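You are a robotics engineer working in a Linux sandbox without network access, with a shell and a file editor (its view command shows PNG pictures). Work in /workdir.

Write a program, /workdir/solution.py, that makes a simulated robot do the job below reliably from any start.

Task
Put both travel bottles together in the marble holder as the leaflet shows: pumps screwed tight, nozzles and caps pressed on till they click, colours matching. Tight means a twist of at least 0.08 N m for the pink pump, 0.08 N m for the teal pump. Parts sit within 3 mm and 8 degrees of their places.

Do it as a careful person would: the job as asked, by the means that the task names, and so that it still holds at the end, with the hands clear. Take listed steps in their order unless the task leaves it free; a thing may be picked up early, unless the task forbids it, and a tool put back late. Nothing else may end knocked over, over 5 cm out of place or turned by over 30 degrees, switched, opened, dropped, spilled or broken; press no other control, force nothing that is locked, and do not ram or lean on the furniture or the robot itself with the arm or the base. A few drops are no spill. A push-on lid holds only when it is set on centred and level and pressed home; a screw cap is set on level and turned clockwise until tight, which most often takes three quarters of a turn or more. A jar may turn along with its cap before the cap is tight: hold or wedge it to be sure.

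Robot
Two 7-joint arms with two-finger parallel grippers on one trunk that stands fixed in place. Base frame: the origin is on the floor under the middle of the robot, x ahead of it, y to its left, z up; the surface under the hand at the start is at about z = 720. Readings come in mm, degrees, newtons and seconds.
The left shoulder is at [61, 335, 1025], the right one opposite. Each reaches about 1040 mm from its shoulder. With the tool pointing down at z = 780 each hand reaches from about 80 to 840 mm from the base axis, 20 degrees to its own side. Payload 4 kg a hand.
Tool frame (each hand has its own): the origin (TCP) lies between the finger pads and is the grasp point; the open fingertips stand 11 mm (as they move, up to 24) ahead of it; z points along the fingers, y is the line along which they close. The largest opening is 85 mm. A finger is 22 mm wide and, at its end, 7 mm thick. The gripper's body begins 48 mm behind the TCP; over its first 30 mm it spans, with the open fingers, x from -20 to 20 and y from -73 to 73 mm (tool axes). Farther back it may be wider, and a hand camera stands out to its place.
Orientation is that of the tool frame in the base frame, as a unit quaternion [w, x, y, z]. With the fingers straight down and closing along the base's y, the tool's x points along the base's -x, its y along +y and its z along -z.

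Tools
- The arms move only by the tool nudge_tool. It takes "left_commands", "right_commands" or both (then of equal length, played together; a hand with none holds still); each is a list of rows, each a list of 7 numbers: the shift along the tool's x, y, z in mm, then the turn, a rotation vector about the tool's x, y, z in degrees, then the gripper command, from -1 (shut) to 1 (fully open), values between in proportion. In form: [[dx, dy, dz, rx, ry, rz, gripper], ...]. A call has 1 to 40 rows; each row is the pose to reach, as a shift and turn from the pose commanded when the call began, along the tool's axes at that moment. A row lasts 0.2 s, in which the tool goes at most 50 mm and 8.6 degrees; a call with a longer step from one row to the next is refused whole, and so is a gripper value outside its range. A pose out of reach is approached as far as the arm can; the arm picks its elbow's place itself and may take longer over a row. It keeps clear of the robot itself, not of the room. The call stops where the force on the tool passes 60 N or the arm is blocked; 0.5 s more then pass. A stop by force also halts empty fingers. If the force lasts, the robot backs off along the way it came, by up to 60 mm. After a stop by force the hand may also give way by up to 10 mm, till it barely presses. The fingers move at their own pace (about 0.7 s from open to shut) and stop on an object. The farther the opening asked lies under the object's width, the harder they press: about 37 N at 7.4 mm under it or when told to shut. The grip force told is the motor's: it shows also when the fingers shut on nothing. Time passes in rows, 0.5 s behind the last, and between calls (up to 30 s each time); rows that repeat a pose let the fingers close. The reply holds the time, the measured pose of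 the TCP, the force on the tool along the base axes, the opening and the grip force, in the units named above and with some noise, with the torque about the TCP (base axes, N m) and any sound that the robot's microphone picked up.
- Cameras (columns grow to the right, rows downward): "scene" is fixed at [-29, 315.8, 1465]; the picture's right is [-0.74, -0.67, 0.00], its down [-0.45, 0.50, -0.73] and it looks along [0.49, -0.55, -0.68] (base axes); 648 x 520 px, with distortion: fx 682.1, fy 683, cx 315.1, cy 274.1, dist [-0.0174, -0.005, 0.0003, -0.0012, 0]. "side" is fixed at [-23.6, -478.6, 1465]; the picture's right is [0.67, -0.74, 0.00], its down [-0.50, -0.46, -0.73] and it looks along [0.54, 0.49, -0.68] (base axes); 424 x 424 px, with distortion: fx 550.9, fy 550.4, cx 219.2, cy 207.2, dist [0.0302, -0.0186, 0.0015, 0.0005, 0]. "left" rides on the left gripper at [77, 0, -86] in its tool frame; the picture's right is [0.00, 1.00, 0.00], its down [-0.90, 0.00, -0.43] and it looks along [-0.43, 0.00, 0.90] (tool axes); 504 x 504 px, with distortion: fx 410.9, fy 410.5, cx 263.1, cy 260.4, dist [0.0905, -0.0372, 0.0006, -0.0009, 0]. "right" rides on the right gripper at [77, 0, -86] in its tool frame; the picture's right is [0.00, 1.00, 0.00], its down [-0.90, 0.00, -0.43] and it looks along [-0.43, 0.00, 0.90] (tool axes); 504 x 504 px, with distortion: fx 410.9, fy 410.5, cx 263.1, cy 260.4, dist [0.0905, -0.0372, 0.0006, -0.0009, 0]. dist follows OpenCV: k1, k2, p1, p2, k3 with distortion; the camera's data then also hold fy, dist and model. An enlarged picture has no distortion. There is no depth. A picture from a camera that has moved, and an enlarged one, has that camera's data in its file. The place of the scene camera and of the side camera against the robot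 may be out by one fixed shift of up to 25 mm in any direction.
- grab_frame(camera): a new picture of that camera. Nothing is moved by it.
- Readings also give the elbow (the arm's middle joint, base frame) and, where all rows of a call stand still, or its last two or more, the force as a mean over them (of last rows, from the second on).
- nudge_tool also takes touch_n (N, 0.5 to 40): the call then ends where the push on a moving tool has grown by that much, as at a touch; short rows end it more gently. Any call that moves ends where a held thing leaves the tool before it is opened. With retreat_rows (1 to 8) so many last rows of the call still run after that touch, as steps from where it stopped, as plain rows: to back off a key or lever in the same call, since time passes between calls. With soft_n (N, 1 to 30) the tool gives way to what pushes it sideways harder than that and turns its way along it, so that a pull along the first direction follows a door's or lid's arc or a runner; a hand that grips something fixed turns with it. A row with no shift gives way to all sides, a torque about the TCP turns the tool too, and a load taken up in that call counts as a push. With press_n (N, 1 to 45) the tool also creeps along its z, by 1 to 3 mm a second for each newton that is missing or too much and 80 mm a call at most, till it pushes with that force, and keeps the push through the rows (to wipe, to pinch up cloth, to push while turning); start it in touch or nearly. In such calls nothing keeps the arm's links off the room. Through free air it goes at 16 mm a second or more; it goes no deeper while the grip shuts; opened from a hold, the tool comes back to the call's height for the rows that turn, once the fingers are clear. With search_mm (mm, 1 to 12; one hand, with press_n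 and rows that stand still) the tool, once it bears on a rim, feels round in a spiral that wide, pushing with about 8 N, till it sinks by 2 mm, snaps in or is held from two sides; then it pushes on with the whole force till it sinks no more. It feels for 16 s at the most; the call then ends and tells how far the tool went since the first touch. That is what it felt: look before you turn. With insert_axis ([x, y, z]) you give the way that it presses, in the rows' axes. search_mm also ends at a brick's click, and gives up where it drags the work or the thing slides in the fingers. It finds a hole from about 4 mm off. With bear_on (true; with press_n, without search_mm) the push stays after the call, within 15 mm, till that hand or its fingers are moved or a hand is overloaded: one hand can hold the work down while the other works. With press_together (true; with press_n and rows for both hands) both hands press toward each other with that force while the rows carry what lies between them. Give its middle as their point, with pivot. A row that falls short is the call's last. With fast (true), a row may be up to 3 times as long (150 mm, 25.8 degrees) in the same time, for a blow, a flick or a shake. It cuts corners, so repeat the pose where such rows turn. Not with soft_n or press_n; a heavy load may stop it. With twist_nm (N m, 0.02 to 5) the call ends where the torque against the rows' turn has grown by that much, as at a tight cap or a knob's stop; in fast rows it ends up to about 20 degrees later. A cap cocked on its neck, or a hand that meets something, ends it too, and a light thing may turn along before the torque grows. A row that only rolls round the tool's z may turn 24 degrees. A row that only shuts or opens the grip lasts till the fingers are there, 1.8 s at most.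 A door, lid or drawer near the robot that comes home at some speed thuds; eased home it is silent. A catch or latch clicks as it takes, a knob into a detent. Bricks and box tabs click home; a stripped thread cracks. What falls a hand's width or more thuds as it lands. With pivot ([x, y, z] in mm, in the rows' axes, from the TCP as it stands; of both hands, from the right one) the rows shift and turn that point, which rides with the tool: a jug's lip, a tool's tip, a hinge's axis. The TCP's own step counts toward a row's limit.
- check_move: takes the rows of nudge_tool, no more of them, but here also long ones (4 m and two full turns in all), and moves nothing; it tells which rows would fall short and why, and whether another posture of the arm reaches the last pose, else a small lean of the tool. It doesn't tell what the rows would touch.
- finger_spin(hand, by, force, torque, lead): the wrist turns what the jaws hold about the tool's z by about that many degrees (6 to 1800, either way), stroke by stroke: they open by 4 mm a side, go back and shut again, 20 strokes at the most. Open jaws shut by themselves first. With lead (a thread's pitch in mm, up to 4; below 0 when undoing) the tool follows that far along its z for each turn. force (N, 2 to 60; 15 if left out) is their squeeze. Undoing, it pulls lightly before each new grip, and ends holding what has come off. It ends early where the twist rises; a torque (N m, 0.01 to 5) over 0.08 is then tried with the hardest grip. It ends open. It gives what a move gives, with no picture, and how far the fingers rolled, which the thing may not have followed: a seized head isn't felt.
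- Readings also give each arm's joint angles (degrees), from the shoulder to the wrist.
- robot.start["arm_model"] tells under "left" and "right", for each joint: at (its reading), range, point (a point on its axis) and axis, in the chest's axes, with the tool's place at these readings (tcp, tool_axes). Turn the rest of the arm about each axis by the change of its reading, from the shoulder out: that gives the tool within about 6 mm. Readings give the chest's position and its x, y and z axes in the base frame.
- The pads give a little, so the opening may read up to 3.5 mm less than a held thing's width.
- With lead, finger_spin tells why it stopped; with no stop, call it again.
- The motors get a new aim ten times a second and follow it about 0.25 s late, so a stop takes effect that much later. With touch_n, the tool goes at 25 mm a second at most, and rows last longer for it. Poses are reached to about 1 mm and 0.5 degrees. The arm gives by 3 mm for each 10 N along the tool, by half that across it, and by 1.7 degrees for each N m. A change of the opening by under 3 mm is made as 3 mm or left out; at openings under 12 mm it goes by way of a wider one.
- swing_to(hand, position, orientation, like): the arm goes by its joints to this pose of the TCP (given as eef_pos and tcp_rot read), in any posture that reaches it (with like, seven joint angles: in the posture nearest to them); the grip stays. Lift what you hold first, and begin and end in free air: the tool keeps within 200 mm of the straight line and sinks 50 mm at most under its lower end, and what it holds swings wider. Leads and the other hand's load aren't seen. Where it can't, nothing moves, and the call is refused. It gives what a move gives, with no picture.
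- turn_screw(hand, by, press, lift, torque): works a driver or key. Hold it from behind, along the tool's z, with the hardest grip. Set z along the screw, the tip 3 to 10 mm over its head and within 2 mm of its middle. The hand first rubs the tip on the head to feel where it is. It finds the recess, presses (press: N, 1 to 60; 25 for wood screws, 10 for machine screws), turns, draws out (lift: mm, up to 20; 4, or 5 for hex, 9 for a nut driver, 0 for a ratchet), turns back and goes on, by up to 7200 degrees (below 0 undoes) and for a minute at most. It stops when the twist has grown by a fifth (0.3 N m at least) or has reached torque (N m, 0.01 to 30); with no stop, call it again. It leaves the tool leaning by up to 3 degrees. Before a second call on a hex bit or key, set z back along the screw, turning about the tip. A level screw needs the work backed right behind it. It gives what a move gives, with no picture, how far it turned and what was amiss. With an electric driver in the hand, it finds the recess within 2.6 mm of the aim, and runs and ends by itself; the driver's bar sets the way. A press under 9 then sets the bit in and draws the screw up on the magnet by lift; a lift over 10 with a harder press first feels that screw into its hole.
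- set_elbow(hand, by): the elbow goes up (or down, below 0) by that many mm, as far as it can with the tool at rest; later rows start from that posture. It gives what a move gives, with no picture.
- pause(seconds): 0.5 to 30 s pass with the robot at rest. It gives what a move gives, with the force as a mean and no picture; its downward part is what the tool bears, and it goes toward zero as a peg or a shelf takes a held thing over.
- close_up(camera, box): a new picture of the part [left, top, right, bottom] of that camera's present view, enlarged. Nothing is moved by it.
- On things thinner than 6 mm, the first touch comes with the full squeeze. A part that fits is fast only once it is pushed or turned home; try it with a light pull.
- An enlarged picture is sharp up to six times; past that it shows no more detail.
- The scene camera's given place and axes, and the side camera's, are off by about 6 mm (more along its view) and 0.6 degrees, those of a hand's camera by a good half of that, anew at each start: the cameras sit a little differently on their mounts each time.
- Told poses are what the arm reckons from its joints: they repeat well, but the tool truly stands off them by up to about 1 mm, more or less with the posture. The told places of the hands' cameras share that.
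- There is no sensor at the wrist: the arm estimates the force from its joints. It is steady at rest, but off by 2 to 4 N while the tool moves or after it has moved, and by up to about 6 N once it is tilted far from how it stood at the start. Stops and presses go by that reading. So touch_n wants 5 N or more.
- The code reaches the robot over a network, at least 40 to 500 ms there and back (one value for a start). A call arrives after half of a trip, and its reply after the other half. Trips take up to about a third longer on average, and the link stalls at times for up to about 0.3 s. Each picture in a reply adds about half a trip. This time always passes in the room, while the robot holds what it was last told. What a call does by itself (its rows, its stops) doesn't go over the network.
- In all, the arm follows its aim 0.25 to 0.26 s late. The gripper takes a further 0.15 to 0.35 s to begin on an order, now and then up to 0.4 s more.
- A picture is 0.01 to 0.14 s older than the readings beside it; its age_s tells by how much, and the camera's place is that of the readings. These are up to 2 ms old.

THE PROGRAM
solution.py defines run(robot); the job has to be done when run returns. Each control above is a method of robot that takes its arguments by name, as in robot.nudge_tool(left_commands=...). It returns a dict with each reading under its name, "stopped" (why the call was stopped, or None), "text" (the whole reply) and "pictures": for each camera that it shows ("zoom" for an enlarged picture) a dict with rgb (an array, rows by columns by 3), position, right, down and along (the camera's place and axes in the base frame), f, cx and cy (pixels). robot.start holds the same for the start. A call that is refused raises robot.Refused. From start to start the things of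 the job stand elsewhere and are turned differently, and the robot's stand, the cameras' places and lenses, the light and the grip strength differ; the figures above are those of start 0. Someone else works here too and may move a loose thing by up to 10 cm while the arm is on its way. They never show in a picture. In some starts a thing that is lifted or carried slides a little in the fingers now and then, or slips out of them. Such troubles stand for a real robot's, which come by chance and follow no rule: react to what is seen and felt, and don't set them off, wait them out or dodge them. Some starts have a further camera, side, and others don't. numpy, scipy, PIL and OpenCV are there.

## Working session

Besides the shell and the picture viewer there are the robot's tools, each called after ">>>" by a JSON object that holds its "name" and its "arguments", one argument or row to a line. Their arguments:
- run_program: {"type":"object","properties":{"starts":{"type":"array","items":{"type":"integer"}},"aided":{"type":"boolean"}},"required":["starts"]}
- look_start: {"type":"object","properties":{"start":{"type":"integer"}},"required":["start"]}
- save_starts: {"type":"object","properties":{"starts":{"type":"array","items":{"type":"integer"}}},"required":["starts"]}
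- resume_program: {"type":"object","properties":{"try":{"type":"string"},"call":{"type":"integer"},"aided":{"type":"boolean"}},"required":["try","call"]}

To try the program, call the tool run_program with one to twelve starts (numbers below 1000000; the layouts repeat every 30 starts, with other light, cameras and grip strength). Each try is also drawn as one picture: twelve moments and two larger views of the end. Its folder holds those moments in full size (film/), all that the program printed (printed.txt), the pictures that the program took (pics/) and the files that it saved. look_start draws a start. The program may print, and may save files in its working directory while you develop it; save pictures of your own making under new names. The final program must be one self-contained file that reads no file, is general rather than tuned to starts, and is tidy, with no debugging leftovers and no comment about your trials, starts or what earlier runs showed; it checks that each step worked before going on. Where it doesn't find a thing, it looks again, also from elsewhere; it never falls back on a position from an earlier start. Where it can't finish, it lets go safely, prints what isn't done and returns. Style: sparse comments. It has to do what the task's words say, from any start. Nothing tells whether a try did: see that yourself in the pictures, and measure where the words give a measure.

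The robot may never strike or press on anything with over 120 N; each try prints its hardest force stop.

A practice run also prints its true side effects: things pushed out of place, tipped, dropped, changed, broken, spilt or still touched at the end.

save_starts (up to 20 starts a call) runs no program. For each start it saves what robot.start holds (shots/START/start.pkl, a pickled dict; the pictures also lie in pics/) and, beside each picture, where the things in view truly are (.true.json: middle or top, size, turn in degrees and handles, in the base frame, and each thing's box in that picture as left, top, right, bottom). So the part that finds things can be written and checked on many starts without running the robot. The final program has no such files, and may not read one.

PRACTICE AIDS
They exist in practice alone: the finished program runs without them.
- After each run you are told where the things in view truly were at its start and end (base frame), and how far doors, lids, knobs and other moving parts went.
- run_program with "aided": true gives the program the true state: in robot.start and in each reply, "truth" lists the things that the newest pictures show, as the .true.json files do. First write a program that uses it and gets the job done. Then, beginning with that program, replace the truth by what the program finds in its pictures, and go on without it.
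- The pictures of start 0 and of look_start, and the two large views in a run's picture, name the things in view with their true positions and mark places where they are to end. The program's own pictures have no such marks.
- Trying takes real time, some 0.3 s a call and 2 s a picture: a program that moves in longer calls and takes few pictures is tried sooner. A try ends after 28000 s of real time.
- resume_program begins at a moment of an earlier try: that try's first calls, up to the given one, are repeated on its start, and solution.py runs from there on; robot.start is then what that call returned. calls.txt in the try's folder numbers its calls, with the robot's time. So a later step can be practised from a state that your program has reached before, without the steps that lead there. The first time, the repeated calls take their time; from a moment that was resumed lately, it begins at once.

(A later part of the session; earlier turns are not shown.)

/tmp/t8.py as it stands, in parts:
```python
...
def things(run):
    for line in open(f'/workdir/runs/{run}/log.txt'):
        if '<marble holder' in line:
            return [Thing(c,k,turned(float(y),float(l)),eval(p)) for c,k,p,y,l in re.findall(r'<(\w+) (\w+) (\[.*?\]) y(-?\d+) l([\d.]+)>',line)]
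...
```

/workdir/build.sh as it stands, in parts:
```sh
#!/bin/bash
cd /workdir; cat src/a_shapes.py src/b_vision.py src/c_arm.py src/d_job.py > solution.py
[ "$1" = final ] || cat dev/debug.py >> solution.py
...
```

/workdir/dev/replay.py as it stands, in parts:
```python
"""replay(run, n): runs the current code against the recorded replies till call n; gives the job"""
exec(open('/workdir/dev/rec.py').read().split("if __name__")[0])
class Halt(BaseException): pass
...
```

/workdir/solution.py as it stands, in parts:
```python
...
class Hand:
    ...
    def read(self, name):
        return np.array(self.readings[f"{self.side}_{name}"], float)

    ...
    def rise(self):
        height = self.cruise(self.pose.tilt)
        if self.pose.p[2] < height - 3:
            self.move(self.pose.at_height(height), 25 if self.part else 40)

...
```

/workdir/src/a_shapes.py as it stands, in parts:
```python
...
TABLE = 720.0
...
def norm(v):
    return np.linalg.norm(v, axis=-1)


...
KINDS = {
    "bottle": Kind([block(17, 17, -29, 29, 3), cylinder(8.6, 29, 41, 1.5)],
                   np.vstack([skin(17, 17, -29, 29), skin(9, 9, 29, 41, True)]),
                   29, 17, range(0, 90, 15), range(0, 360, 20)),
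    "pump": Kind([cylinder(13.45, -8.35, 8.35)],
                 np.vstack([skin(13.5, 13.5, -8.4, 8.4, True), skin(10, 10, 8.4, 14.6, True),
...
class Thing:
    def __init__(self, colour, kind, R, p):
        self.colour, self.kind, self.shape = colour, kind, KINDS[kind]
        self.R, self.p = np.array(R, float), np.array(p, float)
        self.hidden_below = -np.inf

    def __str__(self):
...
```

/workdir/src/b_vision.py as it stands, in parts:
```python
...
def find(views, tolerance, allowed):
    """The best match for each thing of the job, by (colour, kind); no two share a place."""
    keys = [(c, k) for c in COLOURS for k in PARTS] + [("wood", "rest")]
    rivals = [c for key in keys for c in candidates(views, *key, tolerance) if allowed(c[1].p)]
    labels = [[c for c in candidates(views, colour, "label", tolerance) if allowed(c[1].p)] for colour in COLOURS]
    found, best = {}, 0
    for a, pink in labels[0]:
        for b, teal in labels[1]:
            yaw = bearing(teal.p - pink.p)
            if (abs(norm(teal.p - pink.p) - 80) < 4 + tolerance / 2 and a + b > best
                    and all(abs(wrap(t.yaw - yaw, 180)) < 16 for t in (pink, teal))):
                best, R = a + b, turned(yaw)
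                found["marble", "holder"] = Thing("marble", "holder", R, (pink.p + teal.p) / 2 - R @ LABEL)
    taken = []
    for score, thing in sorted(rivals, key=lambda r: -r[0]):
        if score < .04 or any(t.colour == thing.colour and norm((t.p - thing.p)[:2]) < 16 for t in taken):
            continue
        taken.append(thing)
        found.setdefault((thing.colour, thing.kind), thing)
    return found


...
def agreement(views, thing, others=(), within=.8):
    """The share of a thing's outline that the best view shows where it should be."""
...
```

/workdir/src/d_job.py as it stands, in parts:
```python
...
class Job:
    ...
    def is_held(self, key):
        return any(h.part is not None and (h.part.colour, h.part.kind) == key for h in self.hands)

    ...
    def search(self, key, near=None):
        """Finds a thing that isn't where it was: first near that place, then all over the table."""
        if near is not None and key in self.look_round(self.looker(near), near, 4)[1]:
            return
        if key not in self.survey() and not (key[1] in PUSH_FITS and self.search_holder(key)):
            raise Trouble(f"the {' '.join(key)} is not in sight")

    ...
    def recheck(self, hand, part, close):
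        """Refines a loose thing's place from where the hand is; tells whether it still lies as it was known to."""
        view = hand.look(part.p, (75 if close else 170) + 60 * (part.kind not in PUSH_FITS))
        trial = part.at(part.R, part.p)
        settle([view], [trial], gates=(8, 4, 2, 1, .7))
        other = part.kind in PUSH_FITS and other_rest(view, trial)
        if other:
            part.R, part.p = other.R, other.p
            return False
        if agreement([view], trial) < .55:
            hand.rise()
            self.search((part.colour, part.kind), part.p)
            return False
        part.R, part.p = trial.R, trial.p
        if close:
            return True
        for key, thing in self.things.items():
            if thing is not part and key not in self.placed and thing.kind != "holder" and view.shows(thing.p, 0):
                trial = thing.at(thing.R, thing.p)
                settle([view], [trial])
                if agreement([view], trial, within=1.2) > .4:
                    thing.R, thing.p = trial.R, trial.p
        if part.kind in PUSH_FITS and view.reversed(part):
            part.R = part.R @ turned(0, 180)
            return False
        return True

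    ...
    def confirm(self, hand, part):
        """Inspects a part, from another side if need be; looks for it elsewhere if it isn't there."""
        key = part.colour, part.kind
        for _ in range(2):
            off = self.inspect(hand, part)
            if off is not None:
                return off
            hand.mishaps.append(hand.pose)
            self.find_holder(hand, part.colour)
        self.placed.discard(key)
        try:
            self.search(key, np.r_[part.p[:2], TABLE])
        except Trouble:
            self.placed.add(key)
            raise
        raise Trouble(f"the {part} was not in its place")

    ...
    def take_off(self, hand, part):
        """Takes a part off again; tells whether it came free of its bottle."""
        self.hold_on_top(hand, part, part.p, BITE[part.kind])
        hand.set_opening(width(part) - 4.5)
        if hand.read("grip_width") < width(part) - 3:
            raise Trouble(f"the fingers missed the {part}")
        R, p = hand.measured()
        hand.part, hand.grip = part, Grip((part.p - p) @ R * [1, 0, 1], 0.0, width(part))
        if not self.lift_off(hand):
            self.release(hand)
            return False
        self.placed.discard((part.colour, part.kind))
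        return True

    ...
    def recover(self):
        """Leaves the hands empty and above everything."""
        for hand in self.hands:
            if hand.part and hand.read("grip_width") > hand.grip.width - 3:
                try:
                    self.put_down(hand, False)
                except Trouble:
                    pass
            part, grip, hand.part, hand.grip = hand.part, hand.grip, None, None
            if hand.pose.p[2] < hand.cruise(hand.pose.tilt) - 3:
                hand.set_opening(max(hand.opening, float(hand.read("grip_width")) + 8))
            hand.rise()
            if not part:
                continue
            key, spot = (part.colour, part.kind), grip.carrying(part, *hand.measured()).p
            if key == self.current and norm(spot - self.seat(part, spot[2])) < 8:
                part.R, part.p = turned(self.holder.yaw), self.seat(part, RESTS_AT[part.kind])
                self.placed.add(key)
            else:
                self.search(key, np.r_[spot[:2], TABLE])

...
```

```bash
cd /workdir && python dev/sum.py '036*' | sed 's/ppum.*| pnoz/… pnoz/' | cut -c1-200; for r in 103 104; do awk '/^mount \[pink,nozzle\]/{f=1} /^mount \[teal,nozzle\]/{f=0} f' runs/036_start$r/log.txt | grep -v "^ *\. #[0-9]*  [lr]  " | tail -14 | cut -c1-210; done; python dev/sum.py '036_start103' ; python dev/sum.py '036_start96'
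```

```text
036_start100  | pbot:Pg.93wi | tbot:Pg.65wi | … pnoz:Pg.77w snap33i | tnoz:Pg.94w snap17i | pcap:Pg.76w snap22i | tcap:Pg.95w snap33i end 680s
036_start102  | pbot:Pg1.00wi | tbot:Pg.91wi | … pnoz:Pg.77ww snap33i | tnoz:Pg.87w snap33i | pcap:Pg.95w snap33i | tcap:Pg.98w snap22i end 721s
036_start103  | pbot:Pg.96wi | tbot:Pg.71wi | … pnoz:Pg.58wihiA snap33i | tnoz:Pg.81w snap22i | pcap:Pg.98w snap22i | tcap:Pg1.00w snap22i end 850s
036_start104  | pbot:Pg.82wi | tbot:Pg.70wi | … pnoz:Pg.52wiA snap22i | tnoz:Pg.58w snap33i | pcap:Pg.61w snap22i | tcap:Pg.95w snap33i end 750s
036_start105  | pbot:Pg.78wi | tbot:Pg.67wi | … pnoz:Pg.77w snap22i | tnoz:Pg.73w snap33i | pcap:Pg.89w snap33i | tcap:Pg.92hg.98w snap22i end 738s
036_start106  | pbot:Pg.86wi | tbot:Pg.79wi | … pnoz:Pg1.00w snap33i | tnoz:Pg.68w snap22i | pcap:Pg.86w snap33i | tcap:Pg.82w snap33i end 693s
036_start107  | pbot:Pg.86wi | tbot:Pg.77wi | … pnoz:Pg1.00w snap22i | tnoz:Pg.97wiA snap33i | pcap:Pg1.00w snap22i | tcap:Pg.97w snap33i end 715s
036_start91  | pbot:Pg.94wi | tbot:Pg.93wi | … pnoz:PPg.53w snap33i | tnoz:Pg.61w snap33i | pcap:Pg.84w snap22i | tcap:Pg.76w snap22i end 729s
036_start92  | pbot:Pg.73wi | tbot:Pg.77wi | … pnoz:Pg.77w snap22i | tnoz:Pg.77w snap33i | pcap:Pg.95w snap22i | tcap:Pg.97w snap22i end 639s
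036_start95  | pbot:Pg1.00wi | tbot:Pg.90wi | … pnoz:P?Pg.94w snap33i | tnoz:Pg.84w snap22i | pcap:Pg.98w snap33i | tcap:Pg1.00w snap22i end 772s
036_start96  | pbot:Pg.97wi | tbot:Pg.76wi | … pnoz:Pg.80w snap33i | tnoz:P?PP?PPdPg.94wiA snap33i | pcap:Pg.83w snap33i | tcap:Pg.86w snap22i end 885s
036_start98  | pbot:Pg.96wi | tbot:Pg.65wi | … pnoz:Pg.71w snap33i | tnoz:Pg.77w snap33i | pcap:Pg1.00w snap22i | tcap:Pg.92w snap22i end 655s
  . #351  r {'press_n': 22, 'insert_axis': [-0.0012207767256934817, 0.0, 0.9999992548518154]} 877.2 [501.3, -102.1, 850.9] F [-2.0, -0.3, 22.1] Mz 0.11 w 0.0 J [39, 38, 18, 93, -14, 51, -120] 
  . #352  r {'press_n': 33, 'insert_axis': [0.0051192758492221305, 0.0, 0.9999868964215379]} 879.0 [500.3, -101.8, 846.4] F [-1.7, -0.2, 32.6] Mz 0.12 w 0.0 J [39, 38, 18, 94, -14, 50, -120] {'heard': 'snap'}
  . #353  r {'press_n': 4, 'insert_axis': [0.008653638546166598, 0.0, 0.9999625565689508]} 880.7 [500.3, -102.0, 846.9] F [1.5, 1.9, 3.6] Mz 0.05 w 0.0 J [39, 38, 18, 93, -14, 51, -120] 
  -> True 
 confirm right <pink nozzle [500.0, -102.7, 820.9] y110 l1.1>
  inspect right <pink nozzle [500.0, -102.7, 820.9] y110 l1.1>
   . #357 pic
   . #359 pic
   check_holder [V,V] pink
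    -> True <marble holder [487.6, -64.2, 747.2] y108 l0.0>[<pink bottle [500.4, -102.7, 757.0] y19 l0.0>] | agree mhol:.98 pbot:.76 tbot:.87 mhol:.98 pbot:.76 tbot:.87 mhol:.66 pbot:.76 tbot:.21
   check_holder [V,V] pink | agree pnoz:.38 pnoz:.37
    -> True <marble holder [487.5, -64.1, 747.2] y108 l0.0>[<pink bottle [500.4, -102.7, 757.0] y19 l0.0>] | agree mhol:.98 pbot:.75 tbot:.86 mhol:.98 pbot:.75 tbot:.86 mhol:.54 pbot:.75 tbot:.21
   -> 0.53 <pink nozzle [500.3, -102.2, 816.1] y110 l1.4> | agree pnoz:.97 pnoz:1.00
  -> 0.53 
  . #262  l {'touch_n': 6} 732.7 [447.5, 14.9, 850.2] F [1.2, -0.8, 0.6] Mz 0.15 w 0.0 J [38, 38, -1, 92, 1, 51, -55] {'stopped': 'stopped in row 11 (left hand): the force on the tool changed by as much as was 
  . #263  l {'press_n': 22, 'insert_axis': [-0.0019835015788244865, 0.0, 0.9999980328588086]} 734.6 [446.8, 14.8, 847.1] F [-4.0, 0.8, 21.3] Mz 0.0 w 0.0 J [38, 38, -1, 93, 1, 49, -55] {'heard': 'snap'}
  . #264  l {'press_n': 4, 'insert_axis': [-0.00490177924959887, 0.0, 0.9999879862079285]} 736.6 [447.3, 15.0, 847.7] F [-0.2, -1.2, 3.3] Mz -0.08 w 0.0 J [38, 38, -1, 92, 1, 50, -55] 
  -> True 
 confirm left <pink nozzle [447.6, 15.9, 818.8] y-161 l1.2>
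  inspect left <pink nozzle [447.6, 15.9, 818.8] y-161 l1.2>
   . #268 pic
   . #270 pic
   check_holder [V,V] pink
    -> True <marble holder [434.0, 53.3, 747.2] y109 l0.0>[<pink bottle [447.5, 15.4, 757.0] y18 l0.0>] | agree mhol:.76 pbot:.99 tbot:.29 mhol:.76 pbot:.99 tbot:.29 mhol:.30 pbot:.99 tbot:.11
   check_holder [V,V] pink | agree pnoz:.59 pnoz:.83
    -> True <marble holder [433.9, 53.4, 747.2] y109 l0.0>[<pink bottle [447.5, 15.5, 757.0] y18 l0.0>] | agree mhol:.76 pbot:.99 tbot:.30 mhol:.76 pbot:.99 tbot:.30 mhol:.30 pbot:.99 tbot:.11
   -> 0.74 <pink nozzle [446.9, 15.2, 815.9] y-160 l0.3> | agree pnoz:.33 pnoz:.37
  -> 0.74 
036_start103  | pbot:Pg.96wi | tbot:Pg.71wi | ppum:P?PdPg.90wihis720 s161! t0.37ihi | tpum:PdPg.93wihis720 s166! t0.16t0.39i | pnoz:Pg.58wihiA snap33i | tnoz:Pg.81w snap22i | pcap:Pg.98w snap22i | tcap:Pg1.00w snap22i end 850s
036_start96  | pbot:Pg.97wi | tbot:Pg.76wi | ppum:PdPg.93wis720 s166! t0.17t0.47i | tpum:PdPg.95wis720 s157! t0.32t0.38i | pnoz:Pg.80w snap33i | tnoz:P?PP?PPdPg.94wiA snap33i | pcap:Pg.83w snap33i | tcap:Pg.86w snap22i end 885s
```

View /workdir/runs/036_start103/film.png

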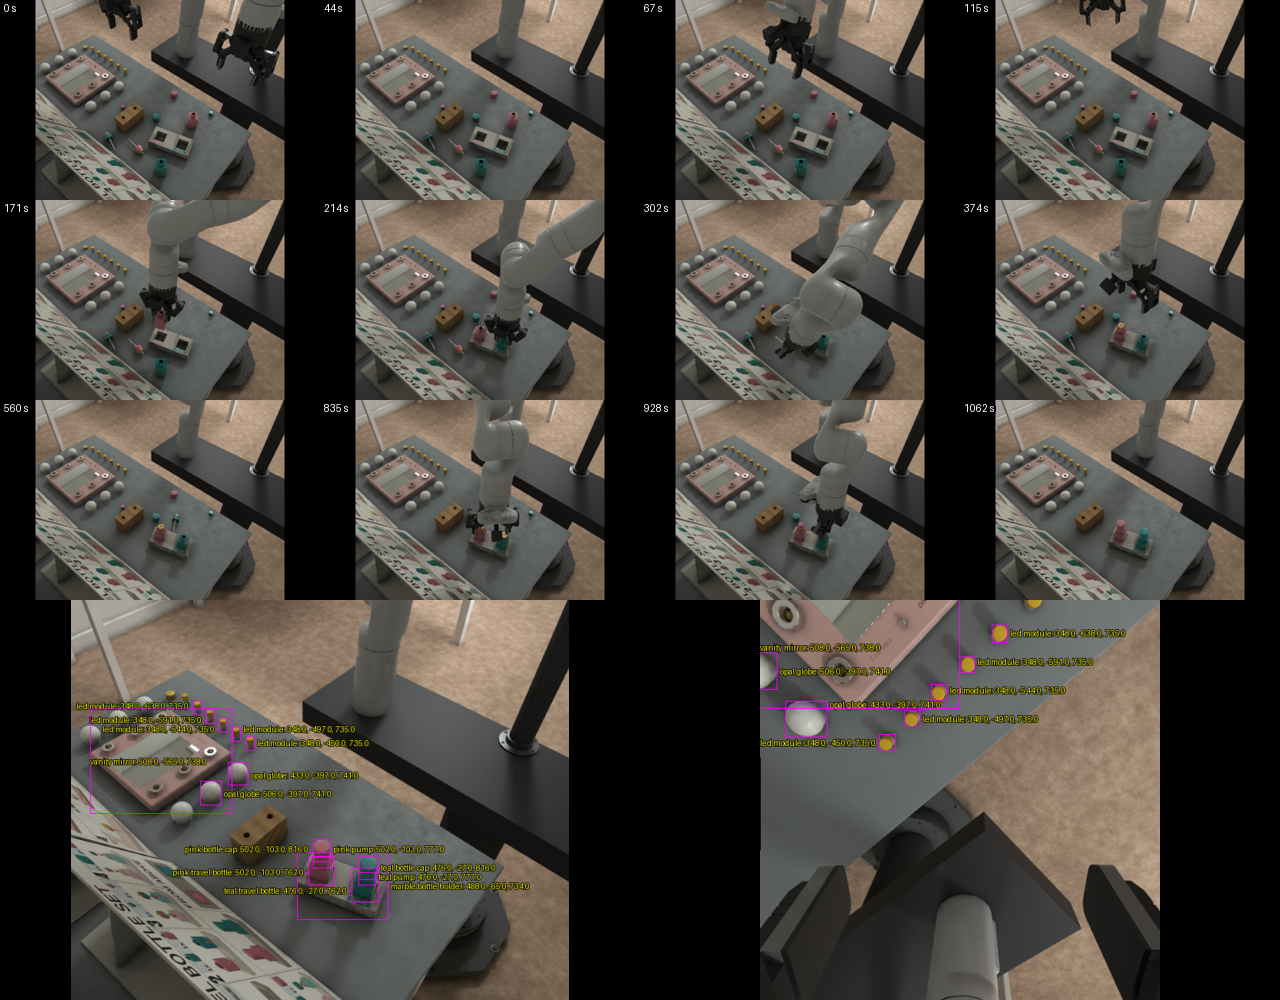

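```bash
cd /workdir && awk '/^mount \[teal,nozzle\]/{f=1} / set_on/{if(f)exit} f' runs/036_start96/log.txt | grep -v "^ *\. #[0-9]*  [lr]  \|touch_n" | cut -c1-200 | head -60; echo; awk '/^mount \[pink,pump\]/{f=1} / screw/{if(f)exit} f' runs/036_start103/log.txt | awk '/confirm/{f=1} f' | grep -v "^ *\. #[0-9]*  [lr]  \|touch_n" | cut -c1-260 | head -40
```

```text
mount [teal,nozzle]
 pick <teal nozzle [713.1, -215.9, 727.5] y2 l0.0> G(112,right,P([713.1, -215.9, 747.3],137,0),30) 
  recheck right <teal nozzle [713.1, -215.9, 727.5] y2 l0.0> False
   . #288 pic
   -> True <teal nozzle [713.3, -215.5, 727.5] y4 l0.0> | agree tnoz:.88 tnoz:.26 tnoz:.28 tnoz:.27 tnoz:.48 tnoz:.52 tnoz:.48 tnoz:.88 tnoz:.86 tnoz:.97
  recheck right <teal nozzle [713.3, -215.5, 727.5] y4 l0.0> True
   . #292 pic
   search [teal,nozzle] [713.3, -215.5, 727.5] | agree tnoz:.00 tnoz:.00 tnoz:.00 tnoz:.00 tnoz:.00 tnoz:.00 tnoz:.00 tnoz:.00 tnoz:.00 tnoz:.00
    . #296 pic
    . #298 pic
    . #300 pic
    . #302 pic
    update [V,V,V,V] 4
     -> [[teal,nozzle],[wood,rest]] 
   -> False <teal nozzle [713.3, -215.5, 727.5] y4 l0.0>
  -> False None
 pick <teal nozzle [621.9, -185.7, 727.5] y0 l0.0> G(94,right,P([621.9, -185.7, 747.3],270,0),30) 
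  recheck right <teal nozzle [621.9, -185.7, 727.5] y0 l0.0> False
   . #304 pic
   -> True <teal nozzle [622.5, -185.8, 727.5] y-1 l0.0> | agree tnoz:.55 tnoz:.44 tnoz:.43 tnoz:.35 tnoz:.33 tnoz:.33 tnoz:.46 tnoz:.55 tnoz:.55 tnoz:.62 wres:.70
  -> False None
 pick <teal nozzle [622.5, -185.8, 727.5] y-1 l0.0> G(48,right,P([622.4, -192.8, 747.3],269,0),30) 
  recheck right <teal nozzle [622.5, -185.8, 727.5] y-1 l0.0> False
   . #306 pic
   -> True <teal nozzle [622.6, -185.8, 727.5] y-3 l0.0> | agree tnoz:.55 tnoz:.39 tnoz:.36 tnoz:.33 tnoz:.30 tnoz:.34 tnoz:.41 tnoz:.55 tnoz:.53 tnoz:.62 wres:.70
  recheck right <teal nozzle [622.6, -185.8, 727.5] y-3 l0.0> True
   . #310 pic
   search [teal,nozzle] [622.6, -185.8, 727.5] | agree tnoz:.38 tnoz:.17 tnoz:.24 tnoz:.21 tnoz:.21 tnoz:.17 tnoz:.16 tnoz:.38 tnoz:.38 tnoz:.40
    . #314 set_elbow r {'by': 150} 862.3 [609.7, -172.4, 975.7] F [-1.0, -1.4, -1.0] Mz -0.11 w 85.1 J [9, 40, -14, 63, 9, 78, 113] {'right hand out of reach, approached as far as the arm can': 'row 1
    . #315 pic
    . #317 pic
    . #319 pic
    . #321 pic
    update [V,V,V,V] 4
     -> [[teal,nozzle],[wood,rest],[pink,cap]] 
   -> False <teal nozzle [622.6, -185.8, 727.5] y-3 l0.0>
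  -> False None
 pick <teal nozzle [622.3, -185.8, 727.5] y0 l0.0> G(94,right,P([622.3, -185.8, 747.3],90,0),30) 
  recheck right <teal nozzle [622.3, -185.8, 727.5] y0 l0.0> False
   . #323 pic
   -> True <teal nozzle [622.5, -185.5, 727.5] y2 l0.0> | agree tnoz:.91 tnoz:.33 tnoz:.48 tnoz:.51 tnoz:.52 tnoz:.38 tnoz:.34 tnoz:.91 tnoz:.91 tnoz:.98 wres:.69
  -> False None
 pick <teal nozzle [622.5, -185.5, 727.5] y2 l0.0> G(48,right,P([622.7, -192.5, 747.3],92,0),30) 
  recheck right <teal nozzle [622.5, -185.5, 727.5] y2 l0.0> False
   . #325 pic
   -> True <teal nozzle [622.6, -185.5, 727.5] y4 l0.0> | agree tnoz:.93 tnoz:.33 tnoz:.43 tnoz:.46 tnoz:.54 tnoz:.46 tnoz:.31 tnoz:.93 tnoz:.93 tnoz:.98 wres:.69
  recheck right <teal nozzle [622.6, -185.5, 727.5] y4 l0.0> True
   . #329 pic
   -> True <teal nozzle [622.5, -185.3, 727.5] y6 l0.0> | agree tnoz:.98 tnoz:.34 tnoz:.55 tnoz:.53 tnoz:.55 tnoz:.52 tnoz:.33 tnoz:.98 tnoz:.98 tnoz:1.00
  -> True Grip([-6.9, 0.0, 19.9],0.0)
 put_down right
 pick <teal nozzle [515.0, -70.5, 727.5] y90 l0.0> G(123,right,P([515.0, -70.5, 747.3],90,0),30) 
  recheck right <teal nozzle [515.0, -70.5, 727.5] y90 l0.0> False
   . #341 pic
   -> True <teal nozzle [514.6, -70.8, 727.5] y90 l0.0> | agree tnoz:.93 tnoz:.31 tnoz:.49 tnoz:.51 tnoz:.54 tnoz:.38 tnoz:.33 tnoz:.93 tnoz:.93 tnoz:.98
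  recheck right <teal nozzle [514.6, -70.8, 727.5] y90 l0.0> True
   . #345 pic
   -> True <teal nozzle [514.9, -70.6, 727.5] y92 l0.0> | agree tnoz:1.00 tnoz:.31 tnoz:.52 tnoz:.55 tnoz:.55 tnoz:.53 tnoz:.34 tnoz:1.00 tnoz:1.00 tnoz:1.00
  -> True Grip([0.2, 0.0, 19.7],0.0)

 confirm right <pink pump [500.0, -102.6, 802.8] y109 l0.4>
  inspect right <pink pump [500.0, -102.6, 802.8] y109 l0.4>
   . #180 pic
   . #182 pic
   check_holder [V,V] pink
    -> True <marble holder [486.9, -64.2, 747.2] y109 l0.0>[<pink bottle [500.5, -102.1, 757.0] y18 l0.0>] | agree mhol:.68 pbot:.73 tbot:.18 mhol:.68 pbot:.73 tbot:.18 mhol:.27 pbot:.73 tbot:.09
   check_holder [V,V] pink | agree ppum:.35 ppum:.43
    -> True <marble holder [486.9, -64.3, 747.2] y109 l0.0>[<pink bottle [499.9, -102.2, 757.0] y18 l0.0>] | agree mhol:.68 pbot:.70 tbot:.17 mhol:.68 pbot:.72 tbot:.17 mhol:.25 pbot:.69 tbot:.12
   ->  <pink pump [500.7, -102.0, 801.2] y108 l3.2> | agree ppum:.35 ppum:.42
  find_holder right pink
   . #184 pic
   . #186 pic
   . #188 pic
   . #190 pic
   update [V,V,V,V] 4
    -> [[teal,cap],[marble,holder],[teal,pump],[wood,rest]] 
   check_holder [V,V,V,V] pink
    -> True <marble holder [487.1, -64.4, 747.2] y109 l0.0>[<pink bottle [499.7, -102.4, 757.0] y19 l0.0>] | agree mhol:1.00 pbot:.67 tbot:.59 mhol:1.00 pbot:.67 tbot:.59 mhol:.35 pbot:.67 tbot:.29
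  inspect right <pink pump [500.6, -102.3, 801.2] y109 l3.2>
   . #192 pic
   . #194 pic
   check_holder [V,V] pink
    -> True <marble holder [487.4, -64.0, 747.2] y108 l0.0>[<pink bottle [499.5, -101.9, 757.0] y18 l0.0>] | agree mhol:1.00 pbot:.77 tbot:.30 mhol:1.00 pbot:.77 tbot:.30 mhol:.58 pbot:.75 tbot:.14
   -> 1.02 <pink pump [500.4, -102.2, 800.8] y108 l0.6> | agree ppum:.87 ppum:.89
  -> 1.02 
```

```bash
cd /workdir && python - <<'EOF'
import sys; sys.path.insert(0,'/workdir/dev'); from ed import *
sub('a_shapes.py',[("        self.hidden_below = -np.inf\n","        self.hidden_below, self.faint = -np.inf, False\n")])
sub('d_job.py',[('''        if agreement([view], trial) < .55:
            hand.rise()
            self.search((part.colour, part.kind), part.p)
            return False
''','''        if agreement([view], trial) < (.28 if part.faint else .55):
            hand.rise()
            self.search(part.key, part.p)
            self.things[part.key].faint = norm(self.things[part.key].p - part.p) < 3
            return False
'''),
("(h.part.colour, h.part.kind) == key","h.part.key == key"),
('''        key = part.colour, part.kind
        for _ in range(2):''','''        for _ in range(2):'''),
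('''        self.placed.discard(key)
        try:
            self.search(key, np.r_[part.p[:2], TABLE])
        except Trouble:
            self.placed.add(key)
''','''        self.placed.discard(part.key)
        try:
            self.search(part.key, np.r_[part.p[:2], TABLE])
        except Trouble:
            self.placed.add(part.key)
'''),
("self.placed.discard((part.colour, part.kind))","self.placed.discard(part.key)"),
("key, spot = (part.colour, part.kind), grip","key, spot = part.key, grip"),
])
sub('a_shapes.py',[("        self.colour, self.kind, self.shape = colour, kind, KINDS[kind]\n","        self.colour, self.kind, self.key, self.shape = colour, kind, (colour, kind), KINDS[kind]\n")])
sub('b_vision.py',[("found.setdefault((thing.colour, thing.kind), thing)","found.setdefault(thing.key, thing)")])
EOF
./build.sh final; awk 'length>120' solution.py; grep -n "#" solution.py; python - <<'EOF'
import ast,re,collections,builtins
s=open('/workdir/solution.py').read(); T=ast.parse(s)
words=collections.Counter(re.findall(r'[A-Za-z_]\w*',s))
defs=set()
for n in ast.walk(T):
    if isinstance(n,(ast.FunctionDef,ast.ClassDef)): defs.add(n.name)
    if isinstance(n,ast.alias): defs.add(n.asname or n.name)
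    if isinstance(n,ast.Name) and isinstance(n.ctx,ast.Store): defs.add(n.id)
    if isinstance(n,ast.Attribute) and isinstance(n.ctx,ast.Store): defs.add(n.attr)
print('once',[d for d in defs if words[d]<2])
for f in ast.walk(T):
    if isinstance(f,ast.FunctionDef):
        st={n.id for n in ast.walk(f) if isinstance(n,ast.Name) and isinstance(n.ctx,ast.Store)}|{a.arg for a in f.args.args}
        ld={n.id for n in ast.walk(f) if isinstance(n,ast.Name) and isinstance(n.ctx,ast.Load)}
        u=st-ld-{'_','self'}
        if u: print(f.name,u)
allst=defs|{a.arg for n in ast.walk(T) if isinstance(n,ast.arguments) for a in n.args+[x for x in (n.vararg,n.kwarg) if x]}|{n.name for n in ast.walk(T) if isinstance(n,ast.ExceptHandler)}
print('undefined',{n.id for n in ast.walk(T) if isinstance(n,ast.Name)}-allst-set(dir(builtins)))
EOF
grep -n "part.colour, part.kind" solution.py
```

```text
1727 solution.py
55:# ---------------------------------------------------------------- shapes
82:# solids: the coloured convex pieces; foot and radius: height of the origin standing and lying;
83:# standing and lying: the turns about the vertical that look different
163:# ---------------------------------------------------------------- vision
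635:# ---------------------------------------------------------------- arms
807:        # each move lands a little off the commanded pose, so that pose is tracked by a running mean
924:# ---------------------------------------------------------------- the job
1010:    # ------------------------------------------------------------ looking
1277:    # ------------------------------------------------------------ planning
1393:    # ------------------------------------------------------------ handling
1451:        # the clutter is mapped rather too large; where it alone is in the way, the fingers feel their way past
1555:        # a nozzle's socket is shallow: only sinking under a light push shows that the stem is in it
once ['__str__']
undefined {'tries'}
```

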